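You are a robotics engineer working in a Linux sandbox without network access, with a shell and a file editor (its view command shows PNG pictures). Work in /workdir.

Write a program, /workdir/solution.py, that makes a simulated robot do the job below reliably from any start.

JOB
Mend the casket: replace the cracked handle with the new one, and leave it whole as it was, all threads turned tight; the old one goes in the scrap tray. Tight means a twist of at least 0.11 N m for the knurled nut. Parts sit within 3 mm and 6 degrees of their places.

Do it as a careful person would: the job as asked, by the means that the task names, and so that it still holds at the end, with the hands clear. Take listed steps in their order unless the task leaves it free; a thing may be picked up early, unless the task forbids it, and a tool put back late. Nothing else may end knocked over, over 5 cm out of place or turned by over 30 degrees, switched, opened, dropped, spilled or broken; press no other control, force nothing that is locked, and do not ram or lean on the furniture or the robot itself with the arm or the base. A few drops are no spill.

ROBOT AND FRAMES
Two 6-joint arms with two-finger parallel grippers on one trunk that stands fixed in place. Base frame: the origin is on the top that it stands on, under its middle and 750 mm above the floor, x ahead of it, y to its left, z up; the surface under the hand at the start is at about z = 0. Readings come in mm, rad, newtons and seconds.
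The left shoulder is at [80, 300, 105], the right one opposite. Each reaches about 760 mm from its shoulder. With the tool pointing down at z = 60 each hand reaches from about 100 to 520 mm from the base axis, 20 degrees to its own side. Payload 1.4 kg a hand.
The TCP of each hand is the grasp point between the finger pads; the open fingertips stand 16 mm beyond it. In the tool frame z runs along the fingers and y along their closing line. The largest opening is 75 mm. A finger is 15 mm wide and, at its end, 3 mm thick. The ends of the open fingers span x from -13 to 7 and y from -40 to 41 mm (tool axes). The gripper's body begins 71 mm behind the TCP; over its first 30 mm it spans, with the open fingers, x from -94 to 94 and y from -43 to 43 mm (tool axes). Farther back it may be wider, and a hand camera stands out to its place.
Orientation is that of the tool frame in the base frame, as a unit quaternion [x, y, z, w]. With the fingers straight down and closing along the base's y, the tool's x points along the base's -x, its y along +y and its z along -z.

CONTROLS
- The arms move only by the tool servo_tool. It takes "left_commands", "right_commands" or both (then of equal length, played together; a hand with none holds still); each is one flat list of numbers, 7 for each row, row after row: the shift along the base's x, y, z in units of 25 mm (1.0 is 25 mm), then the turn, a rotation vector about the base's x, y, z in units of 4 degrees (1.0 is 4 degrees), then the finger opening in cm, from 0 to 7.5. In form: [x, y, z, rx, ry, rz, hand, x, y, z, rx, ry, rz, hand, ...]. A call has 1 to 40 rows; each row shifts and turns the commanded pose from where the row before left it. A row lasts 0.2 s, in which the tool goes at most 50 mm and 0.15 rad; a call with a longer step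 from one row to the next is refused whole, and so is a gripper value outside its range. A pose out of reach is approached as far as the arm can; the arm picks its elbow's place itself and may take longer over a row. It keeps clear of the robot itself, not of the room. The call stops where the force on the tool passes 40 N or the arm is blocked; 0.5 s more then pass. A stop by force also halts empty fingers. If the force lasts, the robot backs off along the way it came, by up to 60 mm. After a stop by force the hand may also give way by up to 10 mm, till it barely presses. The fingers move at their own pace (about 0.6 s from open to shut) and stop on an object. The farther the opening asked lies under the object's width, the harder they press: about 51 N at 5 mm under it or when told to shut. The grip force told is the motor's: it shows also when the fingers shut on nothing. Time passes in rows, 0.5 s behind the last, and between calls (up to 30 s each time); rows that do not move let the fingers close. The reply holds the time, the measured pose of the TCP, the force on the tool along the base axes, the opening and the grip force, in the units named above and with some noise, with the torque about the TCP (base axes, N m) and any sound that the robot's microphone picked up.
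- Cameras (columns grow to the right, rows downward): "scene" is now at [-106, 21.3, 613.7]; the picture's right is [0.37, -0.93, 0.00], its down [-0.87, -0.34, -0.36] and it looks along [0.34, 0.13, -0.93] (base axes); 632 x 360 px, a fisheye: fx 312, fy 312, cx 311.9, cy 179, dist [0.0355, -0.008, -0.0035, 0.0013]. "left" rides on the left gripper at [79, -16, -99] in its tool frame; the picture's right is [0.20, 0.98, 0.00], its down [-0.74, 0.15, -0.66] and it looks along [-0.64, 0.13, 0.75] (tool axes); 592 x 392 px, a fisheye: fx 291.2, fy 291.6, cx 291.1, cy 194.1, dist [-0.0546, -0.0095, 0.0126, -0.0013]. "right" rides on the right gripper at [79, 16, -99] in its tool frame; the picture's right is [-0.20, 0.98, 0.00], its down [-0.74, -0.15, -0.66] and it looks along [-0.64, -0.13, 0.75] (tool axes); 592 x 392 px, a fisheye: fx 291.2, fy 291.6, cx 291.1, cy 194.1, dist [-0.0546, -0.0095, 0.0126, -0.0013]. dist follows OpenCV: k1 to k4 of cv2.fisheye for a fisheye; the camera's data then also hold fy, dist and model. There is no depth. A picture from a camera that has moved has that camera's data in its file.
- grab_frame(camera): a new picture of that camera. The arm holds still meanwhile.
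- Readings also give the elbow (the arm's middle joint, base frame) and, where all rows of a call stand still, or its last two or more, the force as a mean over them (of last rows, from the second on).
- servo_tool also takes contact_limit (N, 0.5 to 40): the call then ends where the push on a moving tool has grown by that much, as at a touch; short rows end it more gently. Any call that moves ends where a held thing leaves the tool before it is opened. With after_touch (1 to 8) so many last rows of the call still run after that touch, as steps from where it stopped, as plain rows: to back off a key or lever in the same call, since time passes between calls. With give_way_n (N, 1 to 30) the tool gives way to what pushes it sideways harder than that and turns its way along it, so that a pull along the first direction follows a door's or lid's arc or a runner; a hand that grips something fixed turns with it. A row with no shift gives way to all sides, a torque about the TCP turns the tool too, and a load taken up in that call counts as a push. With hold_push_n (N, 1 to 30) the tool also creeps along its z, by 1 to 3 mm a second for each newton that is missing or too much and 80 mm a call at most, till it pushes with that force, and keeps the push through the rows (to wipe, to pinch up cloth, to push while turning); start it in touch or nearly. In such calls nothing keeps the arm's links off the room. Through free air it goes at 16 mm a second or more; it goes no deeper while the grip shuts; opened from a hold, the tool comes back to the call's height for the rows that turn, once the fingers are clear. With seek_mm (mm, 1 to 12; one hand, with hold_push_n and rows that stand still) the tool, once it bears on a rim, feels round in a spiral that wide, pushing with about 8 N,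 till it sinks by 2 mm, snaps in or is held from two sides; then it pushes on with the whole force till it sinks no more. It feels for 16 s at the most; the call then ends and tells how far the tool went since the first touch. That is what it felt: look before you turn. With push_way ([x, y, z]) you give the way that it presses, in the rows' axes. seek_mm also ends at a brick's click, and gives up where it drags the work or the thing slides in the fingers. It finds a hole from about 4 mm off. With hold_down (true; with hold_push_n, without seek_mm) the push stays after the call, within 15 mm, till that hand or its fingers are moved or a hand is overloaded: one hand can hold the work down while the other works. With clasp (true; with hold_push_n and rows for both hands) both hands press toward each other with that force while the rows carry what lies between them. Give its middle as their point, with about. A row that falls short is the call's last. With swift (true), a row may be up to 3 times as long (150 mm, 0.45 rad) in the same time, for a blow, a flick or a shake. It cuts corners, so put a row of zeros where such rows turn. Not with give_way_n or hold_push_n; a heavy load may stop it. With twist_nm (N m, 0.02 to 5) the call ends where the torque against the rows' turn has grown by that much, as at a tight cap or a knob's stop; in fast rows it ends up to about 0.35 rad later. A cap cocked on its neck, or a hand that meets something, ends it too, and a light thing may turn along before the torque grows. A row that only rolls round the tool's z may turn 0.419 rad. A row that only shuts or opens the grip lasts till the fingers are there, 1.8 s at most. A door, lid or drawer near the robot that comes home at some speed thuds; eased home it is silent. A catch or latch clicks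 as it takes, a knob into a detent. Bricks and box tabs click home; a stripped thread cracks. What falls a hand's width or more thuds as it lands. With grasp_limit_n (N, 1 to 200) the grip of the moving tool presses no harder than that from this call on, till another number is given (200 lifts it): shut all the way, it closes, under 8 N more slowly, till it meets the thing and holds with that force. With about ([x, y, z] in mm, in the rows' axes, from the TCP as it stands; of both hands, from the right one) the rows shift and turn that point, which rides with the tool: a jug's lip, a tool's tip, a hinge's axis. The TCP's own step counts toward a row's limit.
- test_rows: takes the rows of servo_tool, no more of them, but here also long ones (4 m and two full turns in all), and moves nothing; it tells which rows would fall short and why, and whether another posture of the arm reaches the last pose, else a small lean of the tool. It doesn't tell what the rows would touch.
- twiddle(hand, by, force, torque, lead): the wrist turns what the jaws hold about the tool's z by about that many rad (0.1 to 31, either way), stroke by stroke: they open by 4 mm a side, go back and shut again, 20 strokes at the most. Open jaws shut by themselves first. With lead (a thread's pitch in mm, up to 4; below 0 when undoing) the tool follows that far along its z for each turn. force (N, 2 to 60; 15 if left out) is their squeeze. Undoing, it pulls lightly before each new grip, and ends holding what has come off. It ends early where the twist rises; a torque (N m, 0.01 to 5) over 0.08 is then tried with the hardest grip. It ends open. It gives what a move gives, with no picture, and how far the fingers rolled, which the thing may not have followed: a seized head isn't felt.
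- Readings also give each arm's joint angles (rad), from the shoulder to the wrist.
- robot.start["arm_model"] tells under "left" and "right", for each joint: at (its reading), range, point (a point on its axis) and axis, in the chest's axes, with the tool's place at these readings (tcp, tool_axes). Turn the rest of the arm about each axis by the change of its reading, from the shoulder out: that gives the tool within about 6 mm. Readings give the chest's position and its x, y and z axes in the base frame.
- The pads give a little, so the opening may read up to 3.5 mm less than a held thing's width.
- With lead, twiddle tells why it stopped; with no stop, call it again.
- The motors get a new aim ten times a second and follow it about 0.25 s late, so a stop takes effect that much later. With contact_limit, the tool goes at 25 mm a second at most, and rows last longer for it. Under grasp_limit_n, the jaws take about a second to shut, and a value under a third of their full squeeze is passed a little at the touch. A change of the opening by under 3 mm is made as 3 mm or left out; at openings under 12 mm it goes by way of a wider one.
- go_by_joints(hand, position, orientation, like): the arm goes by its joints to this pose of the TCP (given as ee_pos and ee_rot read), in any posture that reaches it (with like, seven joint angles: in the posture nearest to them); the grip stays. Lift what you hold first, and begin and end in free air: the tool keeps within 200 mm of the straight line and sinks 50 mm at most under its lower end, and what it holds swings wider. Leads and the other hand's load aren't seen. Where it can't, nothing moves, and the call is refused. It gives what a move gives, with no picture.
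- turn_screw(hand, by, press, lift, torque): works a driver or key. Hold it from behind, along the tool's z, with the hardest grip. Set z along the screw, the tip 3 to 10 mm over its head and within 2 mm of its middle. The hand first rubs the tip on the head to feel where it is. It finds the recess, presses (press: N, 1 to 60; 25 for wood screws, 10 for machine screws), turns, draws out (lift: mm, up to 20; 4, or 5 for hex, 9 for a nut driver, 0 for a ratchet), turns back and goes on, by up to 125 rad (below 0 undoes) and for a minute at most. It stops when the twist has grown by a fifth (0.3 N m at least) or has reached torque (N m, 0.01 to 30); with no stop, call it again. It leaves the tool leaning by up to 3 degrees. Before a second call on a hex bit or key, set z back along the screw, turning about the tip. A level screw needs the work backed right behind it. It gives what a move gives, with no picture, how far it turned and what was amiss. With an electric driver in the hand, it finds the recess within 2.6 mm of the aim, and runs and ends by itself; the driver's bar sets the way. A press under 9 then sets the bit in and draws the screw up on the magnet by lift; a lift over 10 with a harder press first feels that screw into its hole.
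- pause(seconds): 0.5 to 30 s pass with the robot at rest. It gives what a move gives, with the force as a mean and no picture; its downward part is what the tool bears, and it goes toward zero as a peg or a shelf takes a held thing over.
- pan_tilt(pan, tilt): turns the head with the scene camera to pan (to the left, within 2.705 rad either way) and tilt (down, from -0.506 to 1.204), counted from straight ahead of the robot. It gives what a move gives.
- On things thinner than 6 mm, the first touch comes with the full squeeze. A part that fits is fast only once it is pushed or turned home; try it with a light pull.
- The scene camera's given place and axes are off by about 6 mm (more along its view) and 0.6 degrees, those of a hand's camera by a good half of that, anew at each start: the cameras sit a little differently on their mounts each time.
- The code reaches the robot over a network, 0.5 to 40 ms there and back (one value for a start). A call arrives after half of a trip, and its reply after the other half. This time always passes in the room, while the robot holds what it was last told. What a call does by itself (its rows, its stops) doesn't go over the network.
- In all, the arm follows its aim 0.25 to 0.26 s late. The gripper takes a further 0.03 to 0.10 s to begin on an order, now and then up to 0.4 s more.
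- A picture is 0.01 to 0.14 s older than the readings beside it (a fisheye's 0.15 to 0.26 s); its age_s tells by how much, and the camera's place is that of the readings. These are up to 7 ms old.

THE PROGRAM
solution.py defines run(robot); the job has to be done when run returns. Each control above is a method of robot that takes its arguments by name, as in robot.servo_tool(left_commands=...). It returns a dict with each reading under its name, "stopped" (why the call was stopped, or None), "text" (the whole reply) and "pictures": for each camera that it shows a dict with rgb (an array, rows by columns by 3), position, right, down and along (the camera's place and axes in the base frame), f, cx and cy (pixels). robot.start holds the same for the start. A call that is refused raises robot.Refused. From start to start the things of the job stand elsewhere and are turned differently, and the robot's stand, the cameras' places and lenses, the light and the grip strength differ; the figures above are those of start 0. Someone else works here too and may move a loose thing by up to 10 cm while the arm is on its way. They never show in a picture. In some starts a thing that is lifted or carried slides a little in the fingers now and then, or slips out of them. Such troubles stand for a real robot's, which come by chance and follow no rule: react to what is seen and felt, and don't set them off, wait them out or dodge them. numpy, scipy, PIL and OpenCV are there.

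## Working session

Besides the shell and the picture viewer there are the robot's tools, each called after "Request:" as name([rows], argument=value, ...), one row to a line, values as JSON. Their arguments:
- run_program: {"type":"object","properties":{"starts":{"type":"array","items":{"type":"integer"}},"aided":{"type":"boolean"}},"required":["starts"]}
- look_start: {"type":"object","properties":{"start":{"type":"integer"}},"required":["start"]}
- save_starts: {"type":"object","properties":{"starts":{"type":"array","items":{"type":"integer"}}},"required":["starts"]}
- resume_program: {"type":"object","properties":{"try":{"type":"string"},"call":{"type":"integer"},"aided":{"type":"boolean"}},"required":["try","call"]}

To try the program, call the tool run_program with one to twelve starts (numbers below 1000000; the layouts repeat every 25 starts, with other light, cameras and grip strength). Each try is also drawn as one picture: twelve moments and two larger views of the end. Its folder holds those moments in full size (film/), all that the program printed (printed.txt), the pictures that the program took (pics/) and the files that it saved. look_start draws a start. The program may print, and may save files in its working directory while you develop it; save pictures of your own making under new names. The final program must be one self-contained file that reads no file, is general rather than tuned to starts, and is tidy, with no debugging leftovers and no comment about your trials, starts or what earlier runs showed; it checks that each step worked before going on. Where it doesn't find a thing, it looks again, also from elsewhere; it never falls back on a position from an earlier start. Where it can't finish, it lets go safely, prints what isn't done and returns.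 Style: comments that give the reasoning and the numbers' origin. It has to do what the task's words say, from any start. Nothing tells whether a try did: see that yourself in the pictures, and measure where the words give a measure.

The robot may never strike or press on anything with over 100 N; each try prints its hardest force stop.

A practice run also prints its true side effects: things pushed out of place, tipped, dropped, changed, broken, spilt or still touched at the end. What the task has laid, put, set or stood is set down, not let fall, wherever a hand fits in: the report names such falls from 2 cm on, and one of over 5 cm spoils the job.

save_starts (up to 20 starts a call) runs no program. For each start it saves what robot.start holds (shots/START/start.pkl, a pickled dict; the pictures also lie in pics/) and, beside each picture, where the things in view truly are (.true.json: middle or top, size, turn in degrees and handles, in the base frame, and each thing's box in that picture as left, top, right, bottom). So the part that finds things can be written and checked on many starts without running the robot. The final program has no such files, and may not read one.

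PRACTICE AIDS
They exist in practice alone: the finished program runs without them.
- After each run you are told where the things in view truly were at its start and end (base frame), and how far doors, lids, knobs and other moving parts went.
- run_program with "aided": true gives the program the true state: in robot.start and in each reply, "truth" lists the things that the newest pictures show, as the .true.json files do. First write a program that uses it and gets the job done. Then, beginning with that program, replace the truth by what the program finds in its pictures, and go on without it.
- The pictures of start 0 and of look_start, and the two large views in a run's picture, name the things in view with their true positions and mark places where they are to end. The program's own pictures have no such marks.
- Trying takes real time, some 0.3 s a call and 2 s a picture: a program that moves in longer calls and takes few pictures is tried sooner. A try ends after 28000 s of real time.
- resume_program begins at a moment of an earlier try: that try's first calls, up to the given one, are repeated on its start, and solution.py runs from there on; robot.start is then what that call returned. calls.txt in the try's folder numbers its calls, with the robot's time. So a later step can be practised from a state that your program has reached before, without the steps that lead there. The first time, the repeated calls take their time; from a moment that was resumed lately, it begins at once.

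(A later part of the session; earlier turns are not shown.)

```bash
cd /workdir; sed -n 430,860p src/d_job.py
```

```text
            raise Trouble("a nut is out of reach")
        return best[1:]

    def at_nut(self, nut, yaw, lean):
        """The pose for turning a nut. The fingertips stay 4 mm above the collar, which must not turn along."""
        return np.r_[self.lid([*nut.seat[:2], nut.seat[2] + 9.5 + 3 * lean + 0.8 * (nut.at[2] - nut.seat[2])]), yaw, lean, 0]

    def regrip(self, nut, yaw, lean):
        """Lets go of a nut and swings round it to a yaw. The arm trails alike each time, which is learnt."""
        arm, pose = self.arm, self.at_nut(nut, yaw, lean)
        arm.follow([arm.q, *arm.path(arm.pose(), pose + np.r_[self.trail, 0, 0, 0], 30, 0.24)], 35)
        self.held = None
        error = pose[:3] - arm.frame()[0]
        self.trail = np.clip(self.trail + 0.4 * error, -3, 3)
        if abs(error[2]) > 2 or np.linalg.norm(error[:2]) > 3.5:
            arm.settle(pose, 2, 1.2, 2)

    def turn(self, nut, start, end, lean, force, speed=0.24, press=0.0):
        """Grips a nut with that force and turns it from one yaw to another, following the thread."""
        arm = self.arm
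        first = np.r_[self.lid(nut.seat)[:2], arm.pose()[2], start, lean, 0]
        rise = np.clip(nut.at[2] + PITCH * (end - start) / TURN - nut.seat[2], 0, THREAD * PITCH) + nut.seat[2] - nut.at[2]
        path = arm.path(first, first + [0, 0, rise - press, end - start, 0, 0], 30, speed)
        arm.send(arm.lead([arm.q] * (arm.opening > 0) + path), 0, grasp_limit_n=force)
        nut.at[2] += rise
        report(self, f"turned {end - start:.2f} {nut.at[2]:.1f} z{first[2]:.1f} {self.trail}", None)
        self.check_grip(nut.width)

    def turn_gently(self, nut, start, end, lean):
        """A stroke at the top of the thread, slow and with a light push. True if the nut has left the stud even so."""
        if self.held is None:
            self.shut(nut.width, GRIP)
            self.fix("gripped")
            self.hold(self.lid(nut.at))
        self.turn(nut, start, end, lean, GRIP, 0.15, 1.5)
        self.fix("gently")
        return self.load()[0][2] > nut.at[2] + 1.5

    def gauge(self, nut):
        """How many turns a nut stands above its seat, by a picture; good to about half a turn."""
        self.fix("gauge")
        if not self.sight(nut, np.r_[nut.seat[:2], nut.at[2]], 7) or not nut.on_stud():
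            raise Trouble("a nut has left its stud")
        return (nut.at[2] - nut.seat[2]) / PITCH

    def unscrew(self, nut):
        self.locate(nut)
        if not nut.on_stud():
            self.shelve(nut)
            return
        lean, low, high = self.sweep(nut)
        self.over(nut.seat, low, lean, 38)
        self.reach_down(self.at_nut(nut, low, lean))
        self.trail = np.zeros(3)
        done = self.gauge(nut)
        done = done if done > 1 else 0
        nut.at = nut.seat + done * PITCH * UP
        # The thread is to end in the middle of the last stroke, so that a loose nut is never let go.
        left = max((THREAD - done) * TURN - (high - low) / 2, 0)
        for k in range(int(np.ceil(left / (high - low)))):
            angle = min(left, high - low)
            self.regrip(nut, low, lean)
            self.turn(nut, low, low + angle, lean, GRIP)
            left -= angle
            if k % 4 == 3:
                self.fix("turned")
        self.regrip(nut, low, lean)
        if not self.turn_gently(nut, low, high, lean):
            self.arm.sink(-3)   # a short pull tells whether it is off the thread
            self.fix("pulled")
            if self.load()[0][2] < nut.at[2] + 1.2:
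                nut.at[2] -= 1
                raise Trouble("a nut is still on its thread")
        self.lay(nut, (low - high) / 2)

    def screw_on(self, nut):
        self.locate(nut)
        if not nut.on_stud() and self.shelve(nut):
            self.locate(nut)
        lean, low, high = self.sweep(nut)
        self.trail = np.zeros(3)
        if nut.on_stud():
            self.over(nut.seat, high, lean, 38)
            self.reach_down(self.at_nut(nut, high, lean))
            left = self.gauge(nut)
        else:
            yaw, tip = self.stance(nut, [nut.at, nut.seat])
            self.put_on(nut, yaw, tip)
            self.release()
            nut.at, left = nut.seat + THREAD * PITCH * UP, THREAD
        # The fingers slip round the nut at 0.011 N m for each N of grip: a limit that keeps the thread whole.
        # Turning free, the reading stays under 0.1 N m, so close to the seat it is watched step by step.
        for k in range(int((THREAD + 2.5) * TURN / (high - low))):
            self.regrip(nut, high, lean)
            yaw, firm = max(high - max(left - 0.7, 0) * TURN, low), False
            if left > THREAD - 1:
                if self.turn_gently(nut, high, low, lean):
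                    self.lay(nut, (high - low) / 2)
                    raise Trouble("a nut doesn't catch its thread")
            elif yaw < high:
                self.turn(nut, high, yaw, lean, GRIP)
            while yaw > low + 0.1 and not firm:
                self.turn(nut, yaw, max(yaw - 0.4, low), lean, GRIP, 0.15)
                yaw, firm = max(yaw - 0.4, low), self.arm.moment[2] > 0.17
            left -= (high - yaw) / TURN
            if k % 4 == 3:
                self.fix("turned")
            if firm and self.tighten(nut, (low + high) / 2, lean):
                self.release()
                return
        raise Trouble("a nut doesn't get tight")

    def tighten(self, nut, yaw, lean):
        """Takes a fresh grip and turns until the fingers slip; True if the nut bore the twist, down on its seat."""
        self.regrip(nut, yaw + 0.4, lean)
        twists = []
        for start in yaw + 0.4 - 0.16 * np.arange(5):   # the twist swells and ebbs as the knurls pass the pads
            self.turn(nut, start, start - 0.16, lean, GRIP, 0.07)
            twists.append(self.arm.moment[2])
        return max(twists) > 0.26 and self.gauge(nut) < 1.2

    # ------------------------------------------------------------ the collars

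    def remove_collar(self, collar):
        self.locate(collar)
        if collar.on_stud() and collar.at[2] < SHANK + 3:   # a picture doesn't tell its seat from the ledge
            collar.at[2] = collar.seat[2] + 1
        self.shelve(collar)

    def fit_collar(self, collar):
        self.locate(collar)
        if self.shelve(collar):   # found on its stud, it may hang on the ledge; so it starts from the lid again
            self.locate(collar)
        check = self.put_on(collar, *self.stance(collar, [collar.at, collar.seat]))
        self.thread(collar.seat[:1], SHANK, check)
        self.touch_down()
        self.release()
        collar.at = collar.seat.copy()

    # ------------------------------------------------------------ the handles

    def plan_carry(self, source, low, targets, high, offsets, leans=np.arange(0, 0.45, 0.1), tilts=(0, 0.12, 0.24), turn=TURN):
        """How to move a handle from a frame and range of heights to the first of the targets that will do.

        Gives the arm, its yaws at both ends (at most turn apart), its lean, its tilt, the pinch's offset along
        the handle and the target; or None. Upright fingers, the left hand and the first offsets are preferred.
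        """
        options = {(abs(lean) + 2 * tilt + 0.6 * side + 0.12 * k, side, lean, sign * tilt, offset)
                   for side in (0, 1) for lean in leans for tilt in tilts for sign in (1, -1) for k, offset in enumerate(offsets)}
        for _, side, *hold in sorted(options):
            arm = self.arms[side]
            for first, target in itertools.product(self.grasp_yaws(arm, source, low, *hold), targets):
                for second in self.grasp_yaws(arm, target, high, *hold, first, turn):
                    note("plan", side, np.array([first, second, *hold]), target)
                    return arm, first, second, *hold, target
        return None

    def grasp_yaws(self, arm, frame, heights, lean, tilt, offset, near=0.0, within=TURN):
        """The yaws along a handle at which an arm can hold it at these heights, the roomier first."""
        ways, on_lid = [], heights[0] > LID / 2
        for flip in (0, np.pi):
            yaw = arm.bearing(frame) + wrap(frame[2] + flip - arm.bearing(frame))
            poses = [handle_grip(frame, yaw, level, lean, tilt, offset) for level in heights]
            room = min(map(arm.room, poses)) if abs(yaw - near) <= within else 0
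            if room > 0.1 if on_lid else room > 0.07 and not self.fouls(arm, poses[0], 36):
                with contextlib.suppress(Trouble):
                    if arm.clear(self.aloft(poses[0], 125, arm), poses[0]):
                        ways.append((-min(room, 0.25), abs(yaw - arm.bearing(frame)), yaw))
        return [way[2] for way in sorted(ways)]

    def plan_renewal(self, found):
        """A plan that takes the new handle to the studs, and True; or, where no one grip can do that, a plan
        that draws it to a free place on the bench first, and False."""
        if found[3] > LID / 2:   # it lies askew on the lid: set down on the bench, it is level again
            plan = self.plan_carry(found, (LID, 92), [self.things.get("free place", found)], (0, 20), (0, -28, 28))
            if plan is None:
                raise Trouble("the new handle is out of reach")
            return plan, False
        # Pinched 28 mm towards the camera, the nearer hole lies right under it.
        plan = self.plan_carry(found, (0, 20), [self.tracker.casket], (LID, 92), (-28,))
        if plan is not None:
            return plan, True
        self.park(self.arm)   # so that it isn't in the other arm's way
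        # The left arm has the most room 280 mm from its foot.
        foot, relays = self.arms[0].points[0, :2], []
        for distance, way in itertools.product((60, 90, 120), np.arange(0, TURN, 0.3)):
            relay = np.r_[place((*found[:2], way), [distance, 0, 0])[:2], found[2]]
            edge = place(relay, rectangle(94, 12, 0, 12)[0])
            if min(box_distance(local(self.tracker.casket, edge), 112, 60).min(),
                   box_distance(local(self.things["tray"], edge), *TRAY[:2]).min()) > 18:
                relays.append((abs(np.linalg.norm(relay[:2] - foot) - 280) + 0.3 * distance, *relay))
        plan = self.plan_carry(found, (0, 8), np.array(sorted(relays)).reshape(-1, 4)[:8, 1:], (0, 8), (0, -28, 28, -46, 46),
                               np.arange(-0.3, 0.5, 0.15), (0, 0.15, 0.3, 0.45), 0.1)
        if plan is None:
            raise Trouble("the new handle is out of reach")
        return plan, False

    def glance(self, thing):
        """Measures the tray or a handle near its last known place in a new picture; None if it doesn't show there."""
        view = self.arm.look()
        for level in (0,) if thing == "tray" else (LID, 0):
            found = measure(view, thing, self.things[thing], level)
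            if found is not None and (level == 0 or box_distance(local(self.tracker.casket, found[:3]), 112, 60) < -15):
                self.things[thing] = found[:3]
                return found
        return None

    def find(self, thing, vantages):
        """Measures the tray or a handle from the first of the poses vantages(frame) that shows it well."""
        for afresh in (False, True):
            if afresh or thing not in self.things:
                self.rise(135)
                self.survey(thing)
            for pose in vantages(self.things[thing]):
                self.travel(pose, 75 if self.held is None else None, 125)
                found = self.glance(thing)
                if found is not None:
                    return found
        raise Trouble(f"the {thing} can't be made out")

    def behind(self, frame):
        """Poses from which an empty hand sees all of a thing on the bench: the picture ends 79 mm behind the pinch."""
        foot = self.arm.points[0, :2]
        radius = np.clip(np.linalg.norm(frame[:2] - foot) - 60, 110, 400)
        for turn, aside in ((0, 0), (0.5, -0.15), (-0.5, 0.15)):
            bearing = self.arm.bearing(frame) + aside
            yield np.r_[place((*foot, bearing), [radius, 0, 135]), bearing + turn, 0, 0]

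    def scrap(self):
        """Lays the cracked handle in the tray. It is looked for only if an earlier go has failed to."""
        if "tray" not in self.things:
            self.survey("tray")
        untouched = "cracked handle" not in self.things
        if untouched:
            self.things["cracked handle"], level = self.tracker.casket.copy(), LID - 1
        else:
            found = self.find("cracked handle", self.behind)
            ends = local(self.things["tray"], place(found, [[-80, 0, 0], [80, 0, 0]]))
            if box_distance(ends, *TRAY[:2]).max() < 0:
                return
            level = found[3] - 5   # only roughly known, but the pads are long
        plan = self.plan_carry(self.things["cracked handle"], (level, level + 32), [self.things["tray"]], (4, 40), (0, 14, 28))
        if plan is None:
            raise Trouble("the cracked handle or the tray is out of reach")
        arm, yaw, yaw2, lean, tilt, offset, _ = plan
        self.use(arm)
        found, tray = self.things["cracked handle"], self.things["tray"]
        self.travel(handle_grip(found, yaw, level + 24, lean, tilt, offset), 44)
        if untouched:
            self.fix("over")
            found = self.tracker.casket
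        yaw += align(found[2] - yaw)
        pose = handle_grip(found, yaw, level, lean, tilt, offset)
        self.reach_down(pose)
        self.shut(BOW_WIDTH)
        self.hold(np.r_[found[:2], level], spin(UP, yaw))
        self.rest = self.carrying(np.r_[tray[:2], TRAY[2]], yaw2 - yaw)
        arm.move(pose + [0, 0, 33, 0, 0, 0], step=6)
        self.check_grip(BOW_WIDTH)

        def beside(frame):
            """The handle hides the middle of the picture, so the tray is looked at from one side."""
            yaw = yaw2 + align(frame[2] - yaw2)
            side = np.sign(local((*frame[:2], yaw), self.lid([0, 0, 0]))[1])
            return [np.r_[place((*frame[:2], yaw), [x, y * side, 130]), yaw, lean, tilt] for x, y in ((0, 75), (-40, 90), (0, -75))]

        for _ in range(3):
            tray = self.find("tray", beside)[:3]
            self.check_grip(BOW_WIDTH)
            self.travel(self.carrying(np.r_[tray[:2], 44], align(tray[2] - heading(self.load()[1]))), height=125)
            frame, sides, _ = fit_tray(arm.look(), tray)
            note("tray close", frame, sides)
            if sides > 0.6 and np.linalg.norm(frame[:2] - tray[:2]) < 12:
                break
        else:
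            raise Trouble("the tray keeps moving")
        self.check_grip(BOW_WIDTH)
        self.things["cracked handle"] = self.things["tray"] = frame
        self.reach_down(self.carrying(np.r_[frame[:2], 8], frame[2] - tray[2]))
        self.touch_down()
        note("scrapped at", self.load()[0])
        if self.load()[0][2] > 15:   # halfway between the tray's floor and its rim
            raise Trouble("the cracked handle hasn't gone into the tray")
        self.release()
        self.rise(125)

    def take_new(self):
        """Grips the new handle. Gives the turn that lines it up with the studs, or None if it was only moved."""
        found = self.find("new handle", self.behind)
        for _ in range(4):
            (arm, yaw, yaw2, lean, tilt, offset, target), direct = self.plan_renewal(found)
            if arm is not self.arm:
                self.use(arm)
                found = self.find("new handle", self.behind)
                continue
            # A last look from just above it, for it may have been moved meanwhile.
            self.travel(handle_grip(found, yaw, found[3] + 58 - bow(offset)[0], lean, tilt, offset), 60, 125)
            before, found = found, self.glance("new handle")
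            if found is None:
                found = self.find("new handle", self.behind)
            elif np.linalg.norm(found[:2] - before[:2]) < 15 and abs(align(found[2] - yaw)) < 0.15:
                break
        else:
            raise Trouble("the new handle keeps moving")
        turn, yaw = yaw2 - yaw, yaw + align(found[2] - yaw)
        arm.grip(40)
        self.reach_down(handle_grip(found, yaw, found[3], lean, tilt, offset))
        self.hold(np.r_[found[:2], found[3]], spin(UP, yaw))
        self.shut(BOW_WIDTH)
        if direct:
            self.things["free place"], self.rest = found[:3], self.carrying(self.load()[0])
            self.view = arm.look()
            self.check_handle(True)
            return yaw2 - yaw
        self.things["new handle"] = target
        if found[3] > LID / 2:
            self.rest = self.carrying(np.r_[target[:2], 12], turn)
            self.put_down()
        else:
            arm.move(self.carrying(self.load()[0] + 6 * UP), self.carrying(np.r_[target[:2], found[3] + 5]), step=8)
            self.touch_down()
        self.release()
        return None

    def renew(self):
        """Lowers the new handle over both studs."""
        self.use(self.nearer(self.tracker.casket))
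        for _ in range(4):
            turn = self.take_new()
            if turn is not None:
                break
        else:
            raise Trouble("the new handle stays out of reach")
        arm, pose = self.arm, self.arm.pose()
        lifted = self.aloft(pose, 122)
        lifted[2] += 120 * np.linalg.norm(lifted[4:] - pose[4:])   # leaning farther dips one end
        arm.move(self.leaning(pose + [0, 0, 25, 0, 0, 0]), step=10)
        self.check_grip(BOW_WIDTH)
        arm.move(self.leaning(lifted), self.carrying(self.lid([0, 0, 95]), turn))
        self.fix("handle over")
        self.check_handle(True)
        studs = np.array([-STUD_X, STUD_X])
        for ledge in (STUD_TOP, SHANK):
            self.thread(studs, ledge, self.check_handle)
        arm.move(self.carrying(self.lid([0, 0, LID + 1])), step=3)
        self.touch_down()
        self.release()
        self.rise()
        self.fix("handle left")
        self.things["new handle"] = self.tracker.casket.copy()
        origin, axes, share = fit_handle(self.view, self.lid(LID * UP), spin(UP, self.tracker.casket[2]),
                                         [2, 2, 4, 0.02, 0.05, 0.02], (6, 3))
        error = origin + np.outer(studs, axes[:, 0]) - self.lid(np.c_[studs, [0, 0], [LID, LID]])
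        note("seated", share, error.ravel())
        if share < 0.5 or np.abs(error).max() > 4:   # halfway up to the studs' ledges
            raise Trouble("the new handle doesn't lie flat on the lid, over its studs")

    def check_handle(self, afresh=False):
        """Renews from the last picture how the new handle lies in the fingers, where it swings rather easily."""
        self.check_grip(BOW_WIDTH)
        pinch, (origin, axes) = self.arm.frame()[0], self.load()
        pivot, fits = axes.T @ (pinch - origin), []
        for swing in (0, 0.08, -0.08, 0.16, -0.16):
            swung = axes @ spin((0, 1, 0), swing)
            fits.append(fit_handle(self.view, pinch - swung @ pivot, swung, [2, 1, 2, 0.04, 0.05, 0.02], (6, 3), pivot))
            if fits[-1][2] > 0.8:
                break
        origin, axes, share = max(fits, key=lambda fit: fit[2])
        if share < 0.6:   # right fits find 0.63 to 0.96 of the outline
            raise Trouble("the new handle has slid in the fingers")
        slide = axes.T @ (origin - pinch) + pivot
        if not afresh and (np.abs(slide) < [1.2, 1, 3]).all():   # no more than one picture's scatter
            origin, axes, _ = fit_handle(self.view, pinch - axes @ pivot, axes, [0.02] * 3 + [0.04, 0.05, 0.02], (3,), pivot)
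        self.hold(origin, axes)
        note("in hand", self.held[0], rotvec(self.held[1] @ np.diag([-1, 1, -1])) * 57.3, round(share, 2), slide)

    # ------------------------------------------------------------ the whole

    def let_go(self):
        """Lays down whatever is in the fingers and lifts them clear."""
        try:
            if self.arm.opening == 0 and self.arm.width > 8:
                if self.rest is None or self.lost:
                    self.touch_down()
                else:
                    self.put_down()
        finally:
            self.release()
            self.rise(125)

    def attempt(self, step, *parts):
        """Does a step, starting over from a fresh look whenever it goes wrong."""
        for _ in range(TRIES):
            try:
                self.arm.anchor()
                if self.lost:
                    self.find_casket()
                step(*parts)
                return True
            except (Trouble, self.robot.Refused) as trouble:
                print(f"Trouble: {trouble}")
            try:
                self.let_go()
            except (Trouble, self.robot.Refused) as trouble:
                print(f"Trouble in letting go: {trouble}")
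        return False

    def steps(self):
        return [("finding the casket", lambda: None),
                *[("unscrewing a nut", self.unscrew, nut) for nut in self.nuts],
                *[("taking off a collar", self.remove_collar, collar) for collar in self.collars[::-1]],
                ("scrapping the cracked handle", self.scrap),
                ("fitting the new handle", self.renew),
                *[("putting back a collar", self.fit_collar, collar) for collar in self.collars],
                *[("tightening a nut", self.screw_on, nut) for nut in self.nuts[::-1]],
                ("clearing the hands", lambda: self.park(self.arm))]


GRIP = 30
TRIES = 3
```

```bash
cd /workdir; cat show.py; cat an49.py; cat pic.py; cat an37.py; python3 show.py 029_start134 1 1 | cut -c1-200 | tail -30
```

```text
import sys,glob,re
# show.py run from_step to_step
t=open(glob.glob(f'runs/{sys.argv[1]}*/dev.txt')[0] if not glob.glob(f'runs/{sys.argv[1]}/dev.txt') else f'runs/{sys.argv[1]}/dev.txt').read().split('\n')
a,b=int(sys.argv[2]),int(sys.argv[3]); k=0
for l in t:
    if a<=k<=b and not re.match(r'(left|right|chest|head|time)[_ ]',l):
        l=re.sub(r'cask \[(\S+)\.0, (\S+)\.0, (\S+)\.0\]',r'c\1,\2,\3',l); l=re.sub(r'\[ +','[',l); l=re.sub(r' +',' ',l); l=l.replace('True, ','').replace('pinch ','').replace('None ','').replace(', ',' ')
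        if len(sys.argv)<5 or re.search(sys.argv[4],l): print(l[:230])
    m=re.match(r'== step (\d+)',l)
    if m: k=int(m.group(1))+1
from dev import *
import sys
log=load(sys.argv[1]); k=0
for i,(n,kw,r) in enumerate(log):
    if n=='servo_tool' and i>=int(sys.argv[2]):
        T={t['name']:t for t in r.get('truth',[]) if 'centre' in t}
        s=[(k[:8],*T[k]['centre'],T[k]['yaw'],T[k]['tilt']) for k in sys.argv[4:] if k in T]; side=list(kw)[0].split('_')[0]
        print(i,side[0],len(kw[side+'_commands'])//7,r[side+'_ee_pos'],r[side+'_gripper_width'],r[side+'_ft_force'],s); k+=1
    if k>=int(sys.argv[3]): break
# pic.py cols scale run:call ...   (call = index in log of the grab_frame; crop with run:call:x0,y0,x1,y1)
import sys,cv2,numpy as np,pickle,glob
cols=int(sys.argv[1]); sc=float(sys.argv[2]); logs={}; ims=[]
for a in sys.argv[3:]:
    f=a.split(':'); run=f[0]
    if run not in logs: logs[run]=pickle.load(open(f'runs/{run}/log.pkl','rb'))
    for c in f[1].split(','):
        i=int(c)
        while logs[run][i][0]!='grab_frame': i+=1
        im=list(logs[run][i][2]['pictures'].values())[0]['rgb'][...,::-1].copy()
        if len(f)>2: x0,y0,x1,y1=map(int,f[2].split(',')); im=im[y0:y1,x0:x1]
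        im=cv2.resize(im,None,fx=sc,fy=sc,interpolation=cv2.INTER_CUBIC if sc>1 else cv2.INTER_AREA)
        cv2.putText(im,f'{run[4:]} {i}',(5,18),0,0.55,(0,255,255),1); ims.append(im)
H=max(i.shape[0] for i in ims); W=max(i.shape[1] for i in ims)
ims=[cv2.copyMakeBorder(i,0,H-i.shape[0],0,W-i.shape[1],0) for i in ims]
while len(ims)%cols: ims.append(ims[0]*0)
cv2.imwrite('pics/m1.png',np.vstack([np.hstack(ims[i:i+cols]) for i in range(0,len(ims),cols)]))
from dev import *
import sys
run=sys.argv[1]; lo,hi=int(sys.argv[2]),int(sys.argv[3])
log=load(run); a=Arm(Fake(log[0][2]),'left')
pos,axes,_=a.forward(a.q); aim=a.q.copy()
for i,(n,kw,r) in enumerate(log[:hi+1]):
    if n=='go_by_joints': pos,axes=np.array(kw['position']),Rotation.from_quat(kw['orientation']).as_matrix()
    if n=='servo_tool' and 'left_commands' in kw:
        for row in np.array(kw['left_commands']).reshape(-1,7):
            pos=pos+25*row[:3]; axes=turned(np.radians(4*row[3:6]))@axes
            for _ in range(3):
                p,ax,j=a.forward(aim); aim=aim+np.linalg.solve(j,np.r_[pos-p,rotvec(axes@ax.T)])
    if i>=lo and n in('servo_tool','pause','go_by_joints'):
        q0=a.q.copy(); a.read(r)
        tr=[(t['centre'][2],t['yaw'],t['tilt']) for t in r.get('truth',[]) if t['name'] in sys.argv[4:] and 'centre' in t and np.linalg.norm(np.array(t['centre'][:2])-r['left_ee_pos'][:2])<45]
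        print(i,n[:3],len(kw.get('left_commands',[]))//7,'p',np.array(r['left_ee_pos']),'dq',((a.q-q0)*1e3).round().astype(int),'lag',((aim-a.q)*1e3).round().astype(int),'F',a.force,a.width,tr,r['stopped'] or '',[l[-110:] for l in r['text'].split('\n') if 'reach' in l] or '')
40 t80 turned 2.70 78.4 z88.6 [0.7 -0.47 0.44] [79.5 -1.2 90.3] w 23.9 F [-4.2 8.5 0.4] Mz -0.08 c356,21,42 -92.0 0 col[80 2 71]-92/0 nut[80 1 85]49/0
42 t81 turned (452 6 7 3) [79. 1.5 88.9] w 23.9 F [-5. 9.9 0.7] Mz -0.07 c356,21,42 -92.0 0 col[80 2 71]-92/0 nut[80 1 85]50/0
44 t88 turned 2.70 78.9 z89.0 [0.97 -0.22 0.26] [78.7 2.5 90. ] w 23.9 F [-4.1 8.4 -0.5] Mz -0.08 c355,21,42 -92.0 0 col[80 2 71]-92/0 nut[80 2 85]-156/0
46 t95 turned 2.70 79.3 z88.9 [1.07 -0.74 0.24] [79.3 0.6 90.8] w 23.9 F [-3.9 7.9 0.3] Mz -0.09 c355,21,42 -92.0 0 col[80 2 71]-92/0 nut[80 1 86]0/0
48 t102 turned 2.70 79.7 z89.4 [0.75 -1.04 0.15] [79.4 0.3 90.9] w 23.6 F [-4.5 8.8 -0.3] Mz -0.07 c355,21,42 -92.0 0 col[80 1 71]-92/0 nut[80 1 86]156/0
50 t108 turned 2.70 80.2 z89.5 [1.21 -0.89 0.18] [78.7 1.4 90.7] w 23.4 F [-3.8 9.7 0.5] Mz -0.1 c355,21,42 -92.0 0 col[80 1 71]-92/0 nut[80 1 87]-50/0
52 t109 turned (459 7 12 3) [77.8 3.2 89.8] w 23.4 F [-4. 8.1 0. ] Mz -0.1 c355,21,42 -92.0 0 col[80 1 71]-92/0 nut[80 1 87]-49/0
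54 t116 turned 2.70 80.6 z89.0 [0.93 -0.42 0.52] [77.6 4. 90.1] w 23.2 F [-3.9 9.8 0.6] Mz -0.06 c355,21,42 -92.0 0 col[80 1 71]-92/0 nut[80 1 87]100/0
56 t122 turned 1.25 80.8 z90.8 [0.97 -0.55 0.3 ] [82.6 2.5 94.4] w 23.6 F [5.4 -6.3 4. ] Mz -0.08 c355,21,42 -92.0 0 col[79 1 71]-92/0 nut[80 1 87]171/0
60 t126 gripped (477 20 10 3) [83. -2.6 93.1] w 23.9 F [-6.4 5.6 -0.3] Mz 0.09 c354,21,42 -93.0 0 col[79 3 71]-92/0 nut[80 2 87]170/0
61 t131 turned 2.70 81.0 z93.1 [0.92 -0.09 0.17] [81.5 2.8 94.4] w 23.9 F [-3.7 8.4 0.1] Mz -0.07 c354,21,42 -93.0 0 col[79 3 71]-92/0 nut[79 2 88]-35/1
63 t132 gently (482 7 3 3) [77.4 4.1 92.4] w 23.9 F [-4.1 8.1 -0.1] Mz -0.06 c354,21,42 -93.0 0 col[79 3 71]-92/0 nut[79 2 88]-34/1
 sink -3 -3.7 lag 28 band 23
66 t134 pulled (470 12 2 3) [77.1 3.4 95.4] w 23.9 F [-1.3 2. -2.7] Mz -0.01 c354,21,42 -93.0 0 col[79 3 71]-92/0 nut[79 2 90]-34/1
71 t142 above (439 32 3 25) [84.5 2.8 93.1] w 23.6 F [1.9 -7.2 5.3] Mz 0.08 c373,36,42 -84.0 0 col[80 2 71]-84/0 nut[80 2 87]-107/0
 sink 3 0.6 lag 32 band 26
 sink 3 0.8 lag 38 band 26
 sink 3 1.1 lag 40 band 26
 sink 3 1.2 lag 43 band 26
 sink 3 1.4 lag 49 band 26
 sink 3 1.5 lag 55 band 26
 touch 1.5 [-4.3 1.5 7. ]
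 sink 3 -0.7 lag 34 band 26
 sink 3 -0.5 lag 39 band 26
 sink 3 -0.3 lag 45 band 26
 sink 3 -0.2 lag 51 band 26
 sink 3 0.1 lag 56 band 26
 sink 3 0.2 lag 60 band 26
 touch 0.2 [-7.9 5.9 5.4]
== step 1 done at call 85
```

```bash
cd /workdir; python3 an37.py 029_start134 60 72 'knurled nut' | cut -c1-220; python3 an49.py 029_start134 64 6 'green casket' | cut -c1-200; python3 pic.py 2 0.8 029_start134:63,66,71
```

```text
61 ser 19 p [346.3 -68.5 107.2] dq [ 948  329 -499   49  391 1316] lag [  7  22 -14  34  12  30] F [-3.7  8.4  0.1] 23.9 [(88.0, -35.0, 1)]  
62 pau 0 p [346.2 -68.1 107.1] dq [  0   5 -10  13   1  21] lag [ 7 16 -4 21 12  9] F [-4.1  8.1 -0.1] 23.9 [(88.0, -34.0, 1)]  
64 ser 3 p [346.9 -67.6 110.8] dq [ -2  -2 -12   9   1  -1] lag [  1 -28   3   3  -2   1] F [-0.4  2.3 -3.3] 23.9 [(90.0, -34.0, 1)]  
65 pau 0 p [346.8 -67.5 110.9] dq [ 0  0  0  1 -1  1] lag [  1 -28   3   2  -1   1] F [-1.3  2.  -2.7] 23.9 [(90.0, -34.0, 1)]  
67 ser 3 p [347.3 -67.7 111.4] dq [ 0  0 -2  0  2  1] lag [  1 -48  33 -21  -3   0] F [ 5.8 -8.1  2. ] 23.9 [(90.0, -34.0, 1)]  
68 ser 14 p [382.9 -49.  112.7] dq [ -159  -219   393  -517  -500 -1494] lag [-21   2 -23  40  15 -17] F [-8.6  4.5 -6.6] 23.8 [(90.0, -107.0, 1)]  
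69 ser 4 p [384.2 -49.2 110. ] dq [  -3  -49  101 -102   -7  -14] lag [-28  -8  32  -1  37 -28] F [ 2.3 -8.5  5.5] 23.6 [(87.0, -107.0, 0)]  
70 pau 0 p [384.2 -49.2 110. ] dq [0 0 0 0 0 0] lag [-28  -8  32  -1  37 -28] F [ 1.9 -7.2  5.3] 23.6 [(87.0, -107.0, 0)]  
72 ser 3 p [383.  -50.5 109.4] dq [ 2  1  2 -2 -5  1] lag [-10  32  -2  16  13  -1] F [-4.9  2.4  2.3] 23.6 [(87.0, -107.0, 0)]  
64 l 3 [346.9, -67.6, 110.8] 23.9 [-0.4, 2.3, -3.3] [('green ca', 354.0, 21.0, 42.0, -93.0, 0)]
67 l 3 [347.3, -67.7, 111.4] 23.9 [5.8, -8.1, 2.0] [('green ca', 354.0, 21.0, 42.0, -93.0, 0)]
68 l 14 [382.9, -49.0, 112.7] 23.8 [-8.6, 4.5, -6.6] [('green ca', 372.0, 37.0, 44.0, -84.0, 1)]
69 l 4 [384.2, -49.2, 110.0] 23.6 [2.3, -8.5, 5.5] [('green ca', 373.0, 36.0, 42.0, -84.0, 0)]
72 l 3 [383.0, -50.5, 109.4] 23.6 [-4.9, 2.4, 2.3] [('green ca', 373.0, 36.0, 42.0, -84.0, 0)]
73 l 1 [383.0, -50.5, 109.2] 23.6 [-5.1, 2.3, 2.8] [('green ca', 373.0, 36.0, 42.0, -84.0, 0)]
```

View /workdir/pics/m1.png

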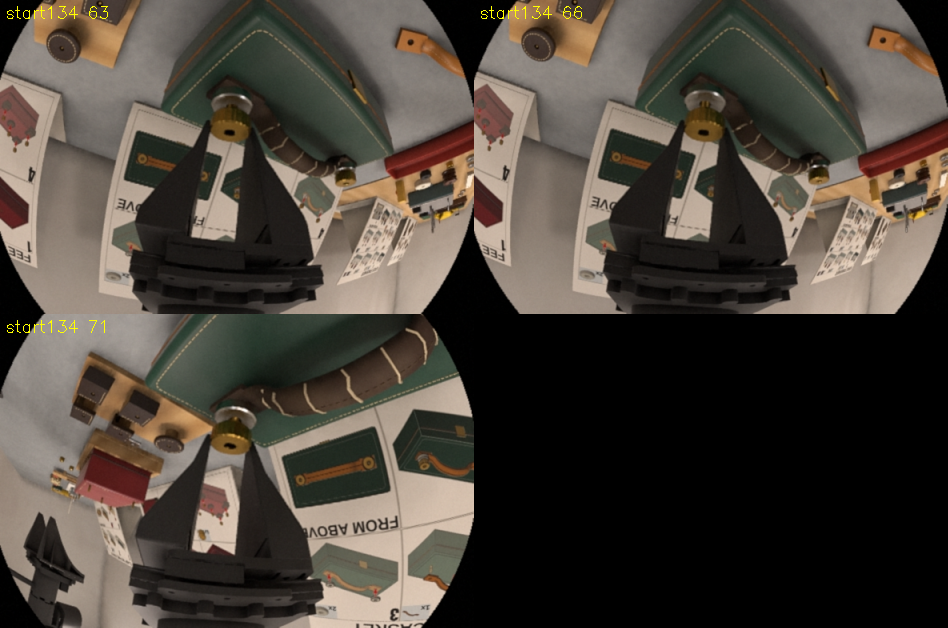

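```bash
cd /workdir; python3 show.py 029_start134 5 5 | cut -c1-200 | head -20; cat an51.py; python3 an51.py 029_start134
```

```text
 plan 0 [-1.45 -0. 0. 0.12 0. ] [241.53 305.58 0. ]
246 t396 over (330 9 2 3) [0.5 0.3 110.8] w 44.3 F [5.3 -7.6 2.8] Mz 0.02 c373,37,42 -84.0 0 cra[0 2 80]-84/0
FAULT drop at [0. -1. 109.]
 measure tray 0 0.6 1.0 [239.84 323.52 0.01 0. ]
Trouble: the fingers are 0 mm apart not 17
 plan 0 [-1.47 0.01 0.1 0. 0. ] [239.84 323.52 0.01]
 sink -3.1 -0.2 lag 29 band 21
 sink -3.1 -0.5 lag 34 band 21
 sink -3.1 -5.5 lag 28 band 21
 sink 2.4 5.0 lag 16 band 20
 sink -2.6 -1.4 lag 26 band 21
 sink -2.6 -1.4 lag 32 band 21
 sink -2.6 -1.8 lag 37 band 21
 sink -2.6 -5.0 lag 36 band 21
 measure tray 0 0.71 0.76 [217.38 419.62 0.58 0. ]
 tray close [211.5 414.62 0.56] 0.7733333333333333
 sink 3 1.4 lag 21 band 11
 sink 3 2.6 lag 20 band 11
 touch 2.6 [-3.9 -1.7 0.9]
 sink 3 1.9 lag 18 band 11
from dev import *
import sys
for run in sys.argv[1:]:
    log=load(run)
    for i,(n,kw,r) in enumerate(log):
        if n=='servo_tool' and 'left_commands' in kw and 15<r['left_gripper_width']<20:
            def T(r): return {t['name']:t for t in r.get('truth',[]) if 'centre' in t}
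            a,b,c=T(log[i-1][2]),T(r),T(log[i+1][2]); r2=log[i+1][2]; k='green casket'; h='cracked handle'
            print(run[9:],i,'R',round(np.hypot(*(np.array(r['left_ee_pos'][:2])-[80,300]))),'shut',(np.array(b[k]['centre'])-a[k]['centre']).astype(int),'lift',(np.array(r2['left_ee_pos'])-r['left_ee_pos']).round(1),'cask',(np.array(c[k]['centre'])-b[k]['centre']).astype(int),c[k]['tilt'],'handle',c[h]['centre'][2],c[h]['tilt'],'Fz',r2['left_ft_force'][2]); break
134 248 R 399 shut [0 0 0] lift [-0.3 -0.8 20.4] cask [0 2 4] 2 handle 101.0 9 Fz -9.5
```

```bash
cd /workdir; python3 an37.py 029_start134 246 252 'cracked handle' | cut -c1-220; python3 an51.py runs/0[12][0-9]_start* 2>/dev/null | head -0; python3 an51.py $(cd runs; ls -d 024_start* 029_start* 021_start*) 2>&1 | cut -c1-160; python3 pic.py 2 0.8 029_start134:246,252
```

```text
247 ser 4 p [373.1  28.9 101.4] dq [ 801  157 -175 -105   86 -694] lag [ -5 -30  15 -12  11  10] F [ 6.3 -6.4  3. ] 44.3 [(80.0, -84.0, 0)]  
248 ser 1 p [373.3  29.3 101.6] dq [-1 -2  3 -2  1  2] lag [ -4 -27  12 -10  10   8] F [ 5.8 -6.6  1.5] 17.8 [(80.0, -84.0, 0)]  
249 ser 7 p [373.   28.5 122. ] dq [  -1   55 -169  149  -10  -13] lag [ -4  -6 -32  22  -5 -10] F [-7.1  6.9 -9.5] 17.6 [(101.0, -84.0, 9)]  
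250 ser 1 p [373.3  28.  125.4] dq [  0   0 -14   9  -1  -2] lag [ -4  -5 -18  13  -4  -8] F [-1.4  1.7 -2.5] 49.7 [(80.0, -85.0, 0)]  
251 ser 1 p [372.5  28.7 125.4] dq [ 0  0 -1  4  0  0] lag [ -4  -6 -18   9  -4  -8] F [-4.1  4.1 -4. ] 0.0 [(80.0, -85.0, 0)]  
252 ser 2 p [370.4  29.  140.2] dq [  5 -58  34 -25   5   2] lag [  4 -24  14 -15  14  15] F [ 4.  -5.3  1.9] 0.0 [(80.0, -85.0, 0)]  
100 186 R 217 shut [0 0 0] lift [-0.5  1.1 31.4] cask [0 0 0] 0 handle 110.0 0 Fz -2.8
101 193 R 353 shut [0 0 0] lift [ 0.3 -0.2 31.7] cask [0 0 0] 0 handle 112.0 1 Fz -3.7
102 187 R 286 shut [0 0 0] lift [ 0.8  0.8 35.1] cask [0 0 0] 0 handle 114.0 1 Fz -3.0
105 182 R 256 shut [0 0 0] lift [-0.6  1.8 31. ] cask [0 0 0] 0 handle 112.0 1 Fz -2.5
106 203 R 307 shut [0 0 0] lift [ 1.7  0.9 30.7] cask [0 0 0] 0 handle 111.0 0 Fz -3.0
108 195 R 330 shut [0 0 0] lift [-0.3 -0.1 29.5] cask [0 0 0] 0 handle 110.0 1 Fz -3.6
111 201 R 380 shut [0 0 0] lift [-0.5  1.3 30.5] cask [0 0 0] 0 handle 110.0 1 Fz -4.3
112 194 R 339 shut [0 0 0] lift [ 0.3 -0.7 28.3] cask [0 0 0] 0 handle 109.0 2 Fz -3.4
113 192 R 234 shut [0 0 0] lift [ 1.1  0.5 31.4] cask [0 0 0] 0 handle 111.0 0 Fz -3.9
20 196 R 267 shut [0 0 0] lift [ 1.5  1.1 29.8] cask [0 0 0] 0 handle 110.0 2 Fz -3.9
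23 205 R 291 shut [0 0 0] lift [-0.3  1.  32.7] cask [0 0 0] 0 handle 112.0 0 Fz -3.1
7 189 R 312 shut [0 0 0] lift [ 0.9  0.2 36.9] cask [0 0 0] 0 handle 116.0 2 Fz -3.3
100 196 R 216 shut [0 0 0] lift [-0.7  1.6 30.5] cask [0 0 0] 0 handle 110.0 0 Fz -3.1
101 219 R 354 shut [0 0 0] lift [-1.3 -2.6 33.4] cask [0 0 0] 0 handle 114.0 0 Fz -4.8
111 214 R 388 shut [0 0 0] lift [ 0.9  0.9 28.5] cask [0 0 0] 0 handle 109.0 1 Fz -3.5
114 200 R 344 shut [0 0 0] lift [-3.5 -0.6 30.6] cask [0 0 0] 0 handle 109.0 2 Fz -3.1
115 191 R 344 shut [0 0 0] lift [-0.4  1.1 30. ] cask [0 0 0] 0 handle 111.0 0 Fz -4.0
116 196 R 297 shut [0 0 0] lift [-0.3 -0.9 32.2] cask [0 0 0] 0 handle 112.0 1 Fz -3.1
117 188 R 260 shut [0 0 0] lift [-0.7  0.3 34.2] cask [0 0 0] 0 handle 113.0 0 Fz -2.9
118 207 R 340 shut [0 0 0] lift [ 0.7  1.2 29.6] cask [0 0 0] 0 handle 110.0 1 Fz -3.0
119 193 R 220 shut [0 0 0] lift [-0.1  2.2 32.4] cask [0 0 0] 0 handle 112.0 0 Fz -3.3
122 192 R 304 shut [0 0 0] lift [-2.2 -1.  30.5] cask [0 0 0] 0 handle 111.0 0 Fz -3.8
124 176 R 236 shut [0 0 0] lift [-0.8 -0.4 33.8] cask [0 0 0] 0 handle 113.0 1 Fz -2.4
7 195 R 310 shut [0 0 0] lift [ 1.1  0.  27.7] cask [0 0 0] 0 handle 110.0 0 Fz -2.9
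125 198 R 217 shut [0 0 0] lift [-1.   2.  30.9] cask [0 0 0] 0 handle 110.0 1 Fz -2.2
126 258 R 353 shut [0 0 0] lift [ 0.1 -0.1 33.6] cask [0 0 0] 0 handle 114.0 0 Fz -4.6
127 194 R 287 shut [0 0 0] lift [-1.3 -0.5 31.4] cask [0 0 0] 0 handle 112.0 0 Fz -2.7
128 187 R 290 shut [0 0 0] lift [ 0.9  3.2 30.7] cask [0 0 0] 0 handle 110.0 3 Fz -2.6
129 220 R 297 shut [0 0 0] lift [ 0.4  0.4 29.9] cask [0 0 0] 0 handle 111.0 2 Fz -2.9
130 211 R 255 shut [0 0 0] lift [ 0.8  0.3 31.8] cask [0 0 0] 0 handle 111.0 0 Fz -3.1
131 209 R 309 shut [0 0 0] lift [-2.  -1.4 32.3] cask [0 0 0] 0 handle 112.0 2 Fz -3.1
134 248 R 399 shut [0 0 0] lift [-0.3 -0.8 20.4] cask [0 2 4] 2 handle 101.0 9 Fz -9.5
```

View /workdir/pics/m1.png

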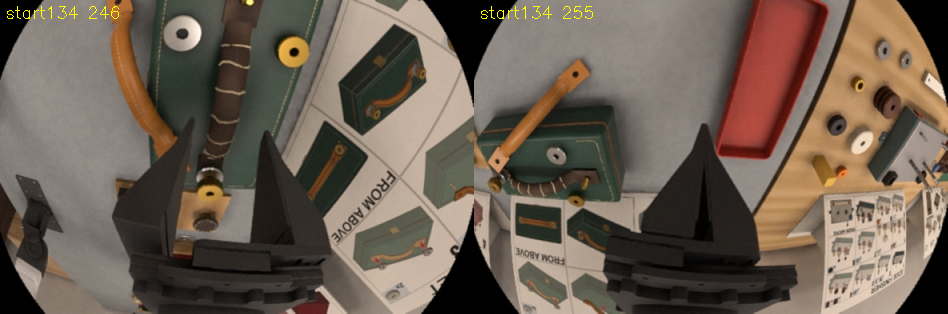

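```bash
cd /workdir; python3 show.py 029_start134 4 4 | grep -v '^ sink' | cut -c1-200 | head -30
```

```text
186 t315 over (567 31 3 4) [77.2 1.9 110.7] w 38.2 F [-6.3 6. -2.9] Mz 0.04 c373,37,42 -84.0 0 col[80 3 71]-84/0 nut[80 2 87]-106/0
 sight collar [] 0.15659775
189 t317 over (489 27 1 3) [85.6 2.7 122.3] w 38.2 F [-3.1 4.4 -3.6] Mz -0.05 c373,37,42 -84.0 0 col[80 3 71]-84/0 nut[80 2 87]-106/0
 sight collar [] 0.3940791
192 t320 search (614 21 4 3) [-32.6 -27.1 151.6] w 75.1 F [4.9 -4.8 4. ] Mz 0.06 c373,37,42 -84.0 0 col[-50 -35 66]-84/0
 sight collar [-50.29 -36.41 62. -80.1 -1.61 62. ] [0.59 0.26]
 sight collar [] 0.21061689
195 t326 over (579 7 4 3) [-80.6 -0.1 112.8] w 38.0 F [-0.7 -1.7 3.7] Mz 0.04 c373,37,42 -84.0 0 
 sight collar [] 0.21476322
198 t329 search (362 12 2 3) [-49. 78.3 151.8] w 75.1 F [-9.8 4.5 -6.3] Mz 0.08 c373,37,42 -84.0 0 
 sight collar [-50.17 -36.48 62. -80.66 0.27 62. ] [0.73 0.24]
 sight collar [] 0.3026608
201 t336 over (588 10 2 3) [-80.4 1.9 108.7] w 38.0 F [6.7 -4.4 2.9] Mz -0.05 c373,37,42 -84.0 0 
 sight collar [] 0.24008518
204 t340 search (399 29 4 3) [73. -49.9 151.2] w 75.1 F [-5.6 7. -5.3] Mz -0.07 c373,37,42 -84.0 0 
 sight collar [-49.97 -36.89 62. -77.86 -2.88 62. ] [0.77 0.26]
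 sight collar [217.12 -96.36 0. 223.66 -31.23 0. ] [0.33 0.28]
207 t347 over (594 7 2 3) [-75.7 -2.5 110.6] w 38.0 F [7.1 -4.6 2.7] Mz 0.05 c373,37,42 -84.0 0 
 sight collar [] 0.2561836
210 t350 search (334 1 1 3) [63.7 64.4 143.4] w 75.1 F [-2.3 2.4 -1.5] Mz -0.08 c373,37,42 -84.0 0 
 sight collar [] 0.44224426
 sight collar [] 0.15948072
213 t358 search (298 35 1 3) [-72.3 -71.3 153.8] w 75.1 F [4.7 -4. 2.5] Mz -0.05 c373,37,42 -84.0 0 
 sight collar [-49.7 -36.56 62. -79.99 -2.09 62. ] [0.66 0.23]
 sight collar [-22.21 -146.84 0. ] [0.42]
216 t365 over (569 11 1 3) [-79. -0.9 112.7] w 38.0 F [-7.8 3.2 -3.1] Mz 0.07 c373,37,42 -84.0 0 
 sight collar [] 0.24747832
219 t368 over (266 21 13 3) [-25.3 -145.2 109.5] w 38.0 F [3.1 -4. 1.7] Mz -0.09 c373,37,42 -84.0 0 
 sight collar [-22.88 -146.7 0. ] [0.41]
223 t373 shut (False 124 1 0 25) [-23.2 -146.5 8.2] w 23.2 F [3.5 -3.9 0. ] Mz -0.07 c373,37,42 -84.0 0 
```

```bash
cd /workdir; python3 show.py 029_start129 6 6 | grep -v '^ sink\|touch' | cut -c1-200 | head -40
```

```text
 measure new handle 62.0 0.65 0.33 [287.59 -56.71 0.14 30.62]
 measure new handle 0 0.99 0.93 [305.12 -75.1 0.23 0.92]
 plan 0 [0.23 -1.15 0. 0. -28. ] [334.4 135.67 -1.15]
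 measure new handle 62.0 0.54 0.34 [258.33 -87.11 0.24 45.97]
 measure new handle 0 0.96 0.97 [304.75 -73.7 0.23 0.43]
 in hand [-28.1 -0.15 23.55] [0.9 0.18 -0.23] 0.97 [0.36 -1.27 0.67]
FAULT drop at [-27. -1. 119.]
265 t392 handle over (457 11 1 2) [-27.2 0.9 119.8] w 0.0 F [2.8 -3.1 1.5] Mz 0.05 c325,134,42 -65.0 0 new[1 2 80]-65/0
Trouble: the fingers are 0 mm apart not 17
 survey {'new handle': array([382.  164.  2.02]) 'tray': array([241. 326. 0.])}
 measure new handle 62.0 0.79 0.77 [332.58 135.42 2. 59.17]
 plan 0 [-1.14 -2.91 0. 0. 0. ] [304.75 -73.7 0.23]
 measure new handle 62.0 0.86 0.86 [331.26 136.99 2.01 69.53]
Trouble: the fingers are 0 mm apart not 17
 measure new handle 62.0 0.93 0.64 [331.85 135.16 2.01 63.29]
 plan 0 [-1.13 -2.91 0. 0. 0. ] [304.75 -73.7 0.23]
 measure new handle 62.0 0.82 0.89 [331.85 134.64 1.99 69.23]
Trouble: the fingers are 0 mm apart not 17
FAILED 6 fitting the new handle
real 282 cpu 15 calls 313
```

```bash
cd /workdir; python3 show.py 029_start128 9 10 | grep -v '^ sink\|touch\|nudge\|turned' | cut -c1-190 | head -60
```

```text
390 t531 over (746 2 5 3) [-49.2 38.1 111.9] w 38.2 F [1.3 -4.8 2.1] Mz 0.04 c163,39,42 -115.0 0 nut[-49 37 69]-120/0
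 sight nut [-48.53 37.91 62. ] [0.63]
395 t536 shut (599 10 2 3) [-50.3 37.9 69.8] w 23.5 F [0.1 -3.5 0.8] Mz 0.02 c163,39,42 -115.0 0 nut[-50 38 69]-121/1
 sight nut [-49.53 38.5 62. ] [0.46]
 held [1.04 -0.07 7.79]
FAULT drop at [-81. 1. 96.]
402 t544 lining up (616 14 2 3) [-82.3 -0.4 95.6] w 0.0 F [-0.3 -7.2 2.5] Mz 0.03 c163,39,42 -115.0 0 col[-80 -2 71]-119/0 nut[-94 30 69]-70/180
Trouble: the fingers are 0 mm apart not 24
409 t550 over (740 3 3 3) [-49.2 36.6 112.2] w 39.0 F [1.4 -3.5 1.5] Mz -0.04 c163,39,42 -115.0 0 
 sight nut [] 0.08082921
412 t553 over (628 12 1 3) [-80.7 -0.6 112.8] w 39.0 F [-2.3 6.8 -2.9] Mz 0.04 c163,39,42 -115.0 0 col[-80 -2 71]-119/0 nut[-94 30 69]-70/180
 sight nut [] 0.45741463
415 t555 search (689 0 8 3) [29.2 30.1 152.3] w 75.0 F [-0.2 -4.6 2.2] Mz 0.03 c163,39,42 -115.0 0 nut[52 37 69]-114/0
 sight nut [52.18 37.52 62. 61.28 49.67 62. -82.02 43.46 62. ] [0.7 0.23 0.21]
 sight nut [] 0.40041697
418 t562 over (497 2 3 3) [62.3 47. 111.1] w 38.0 F [0.9 -4.9 2.1] Mz -0.03 c163,39,42 -115.0 0 nut[52 37 69]-114/0
 sight nut [] 0.20557696
421 t564 over (628 1 7 3) [-80.8 42.6 110. ] w 38.0 F [1. 4.3 -1.1] Mz 0.07 c163,39,42 -115.0 0 nut[-94 30 69]-70/180
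 sight nut [] 0.22449206
424 t568 search (499 5 11 3) [45. -76.5 153.7] w 75.0 F [-2.7 3.8 -3.2] Mz 0.05 c163,39,42 -115.0 0 
 sight nut [52.4 36.91 62. -93.74 30.47 62. 67.57 33.73 62. -83.11 39.97 62. ] [0.65 0.29 0.21 0.2 ]
 sight nut [-166.15 55.88 0. 28.2 64.48 0. ] [0.27 0.22]
427 t576 over (558 5 5 3) [-93.1 28.3 107. ] w 38.0 F [-0.3 7.5 -2.9] Mz -0.08 c163,39,42 -115.0 0 nut[-94 30 69]-70/180
 sight nut [-94.22 30.68 62. ] [0.3]
443 t589 shut (506 15 2 4) [-92.1 32.9 69.3] w 23.5 F [0.5 3.8 4.5] Mz -0.01 c163,39,42 -115.0 0 nut[-93 29 69]-68/180
 sight nut [-93.12 30.43 62. ] [0.25]
 held [-2.96 -0.02 7.16]
448 t595 above (546 11 1 4) [-50. 40.6 70.3] w 23.5 F [0.5 0.2 2.1] Mz -0.04 c163,39,42 -115.0 0 nut[-51 37 70]-69/180
466 t611 over (747 10 3 4) [-50.8 37.8 110.2] w 36.5 F [1.2 -4.6 2.2] Mz 0.07 c163,39,42 -115.0 0 nut[-51 37 69]-69/180
 sight nut [-50.52 38.43 62. ] [0.39]
470 t615 shut (627 13 2 4) [-51.5 38.6 69.3] w 23.2 F [-0.7 1.5 3.5] Mz -0.01 c163,39,42 -115.0 0 nut[-52 38 69]-69/180
 sight nut [-51.55 38.55 62. ] [0.28]
 held [-0.09 0.03 7.31]
475 t620 lining up (623 17 3 4) [-80.6 -0.2 95.2] w 23.2 F [0.1 -5.8 2.6] Mz 0.01 c163,39,42 -115.0 0 col[-80 -1 71]-119/0 nut[-81 -1 94]-69/180
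 in hand [] 0.13168508
Trouble: the nut has slid in the fingers
491 t636 over (732 3 2 4) [-50.9 36.1 112.3] w 36.2 F [1.7 -4.7 2.1] Mz 0.05 c163,39,42 -115.0 0 nut[-51 37 69]-68/180
 sight nut [-50.73 37.71 62. ] [0.48]
496 t641 shut (654 12 3 4) [-50.6 37.7 69.5] w 23.2 F [-2.3 5.3 -0.5] Mz 0.02 c163,39,42 -115.0 0 nut[-51 36 69]-68/180
 sight nut [-51.14 37.3 62. ] [0.24]
 held [-0.76 0.01 7.49]
501 t646 lining up (624 20 2 4) [-80.3 -0.1 94.1] w 23.2 F [0.5 -0.4 2.5] Mz -0.04 c163,39,42 -115.0 0 col[-80 -1 71]-119/0 nut[-81 -1 93]-68/180
 in hand [] 0.15661278
Trouble: the nut has slid in the fingers
FAILED 9 tightening a nut
real 433 cpu 30 calls 513
```

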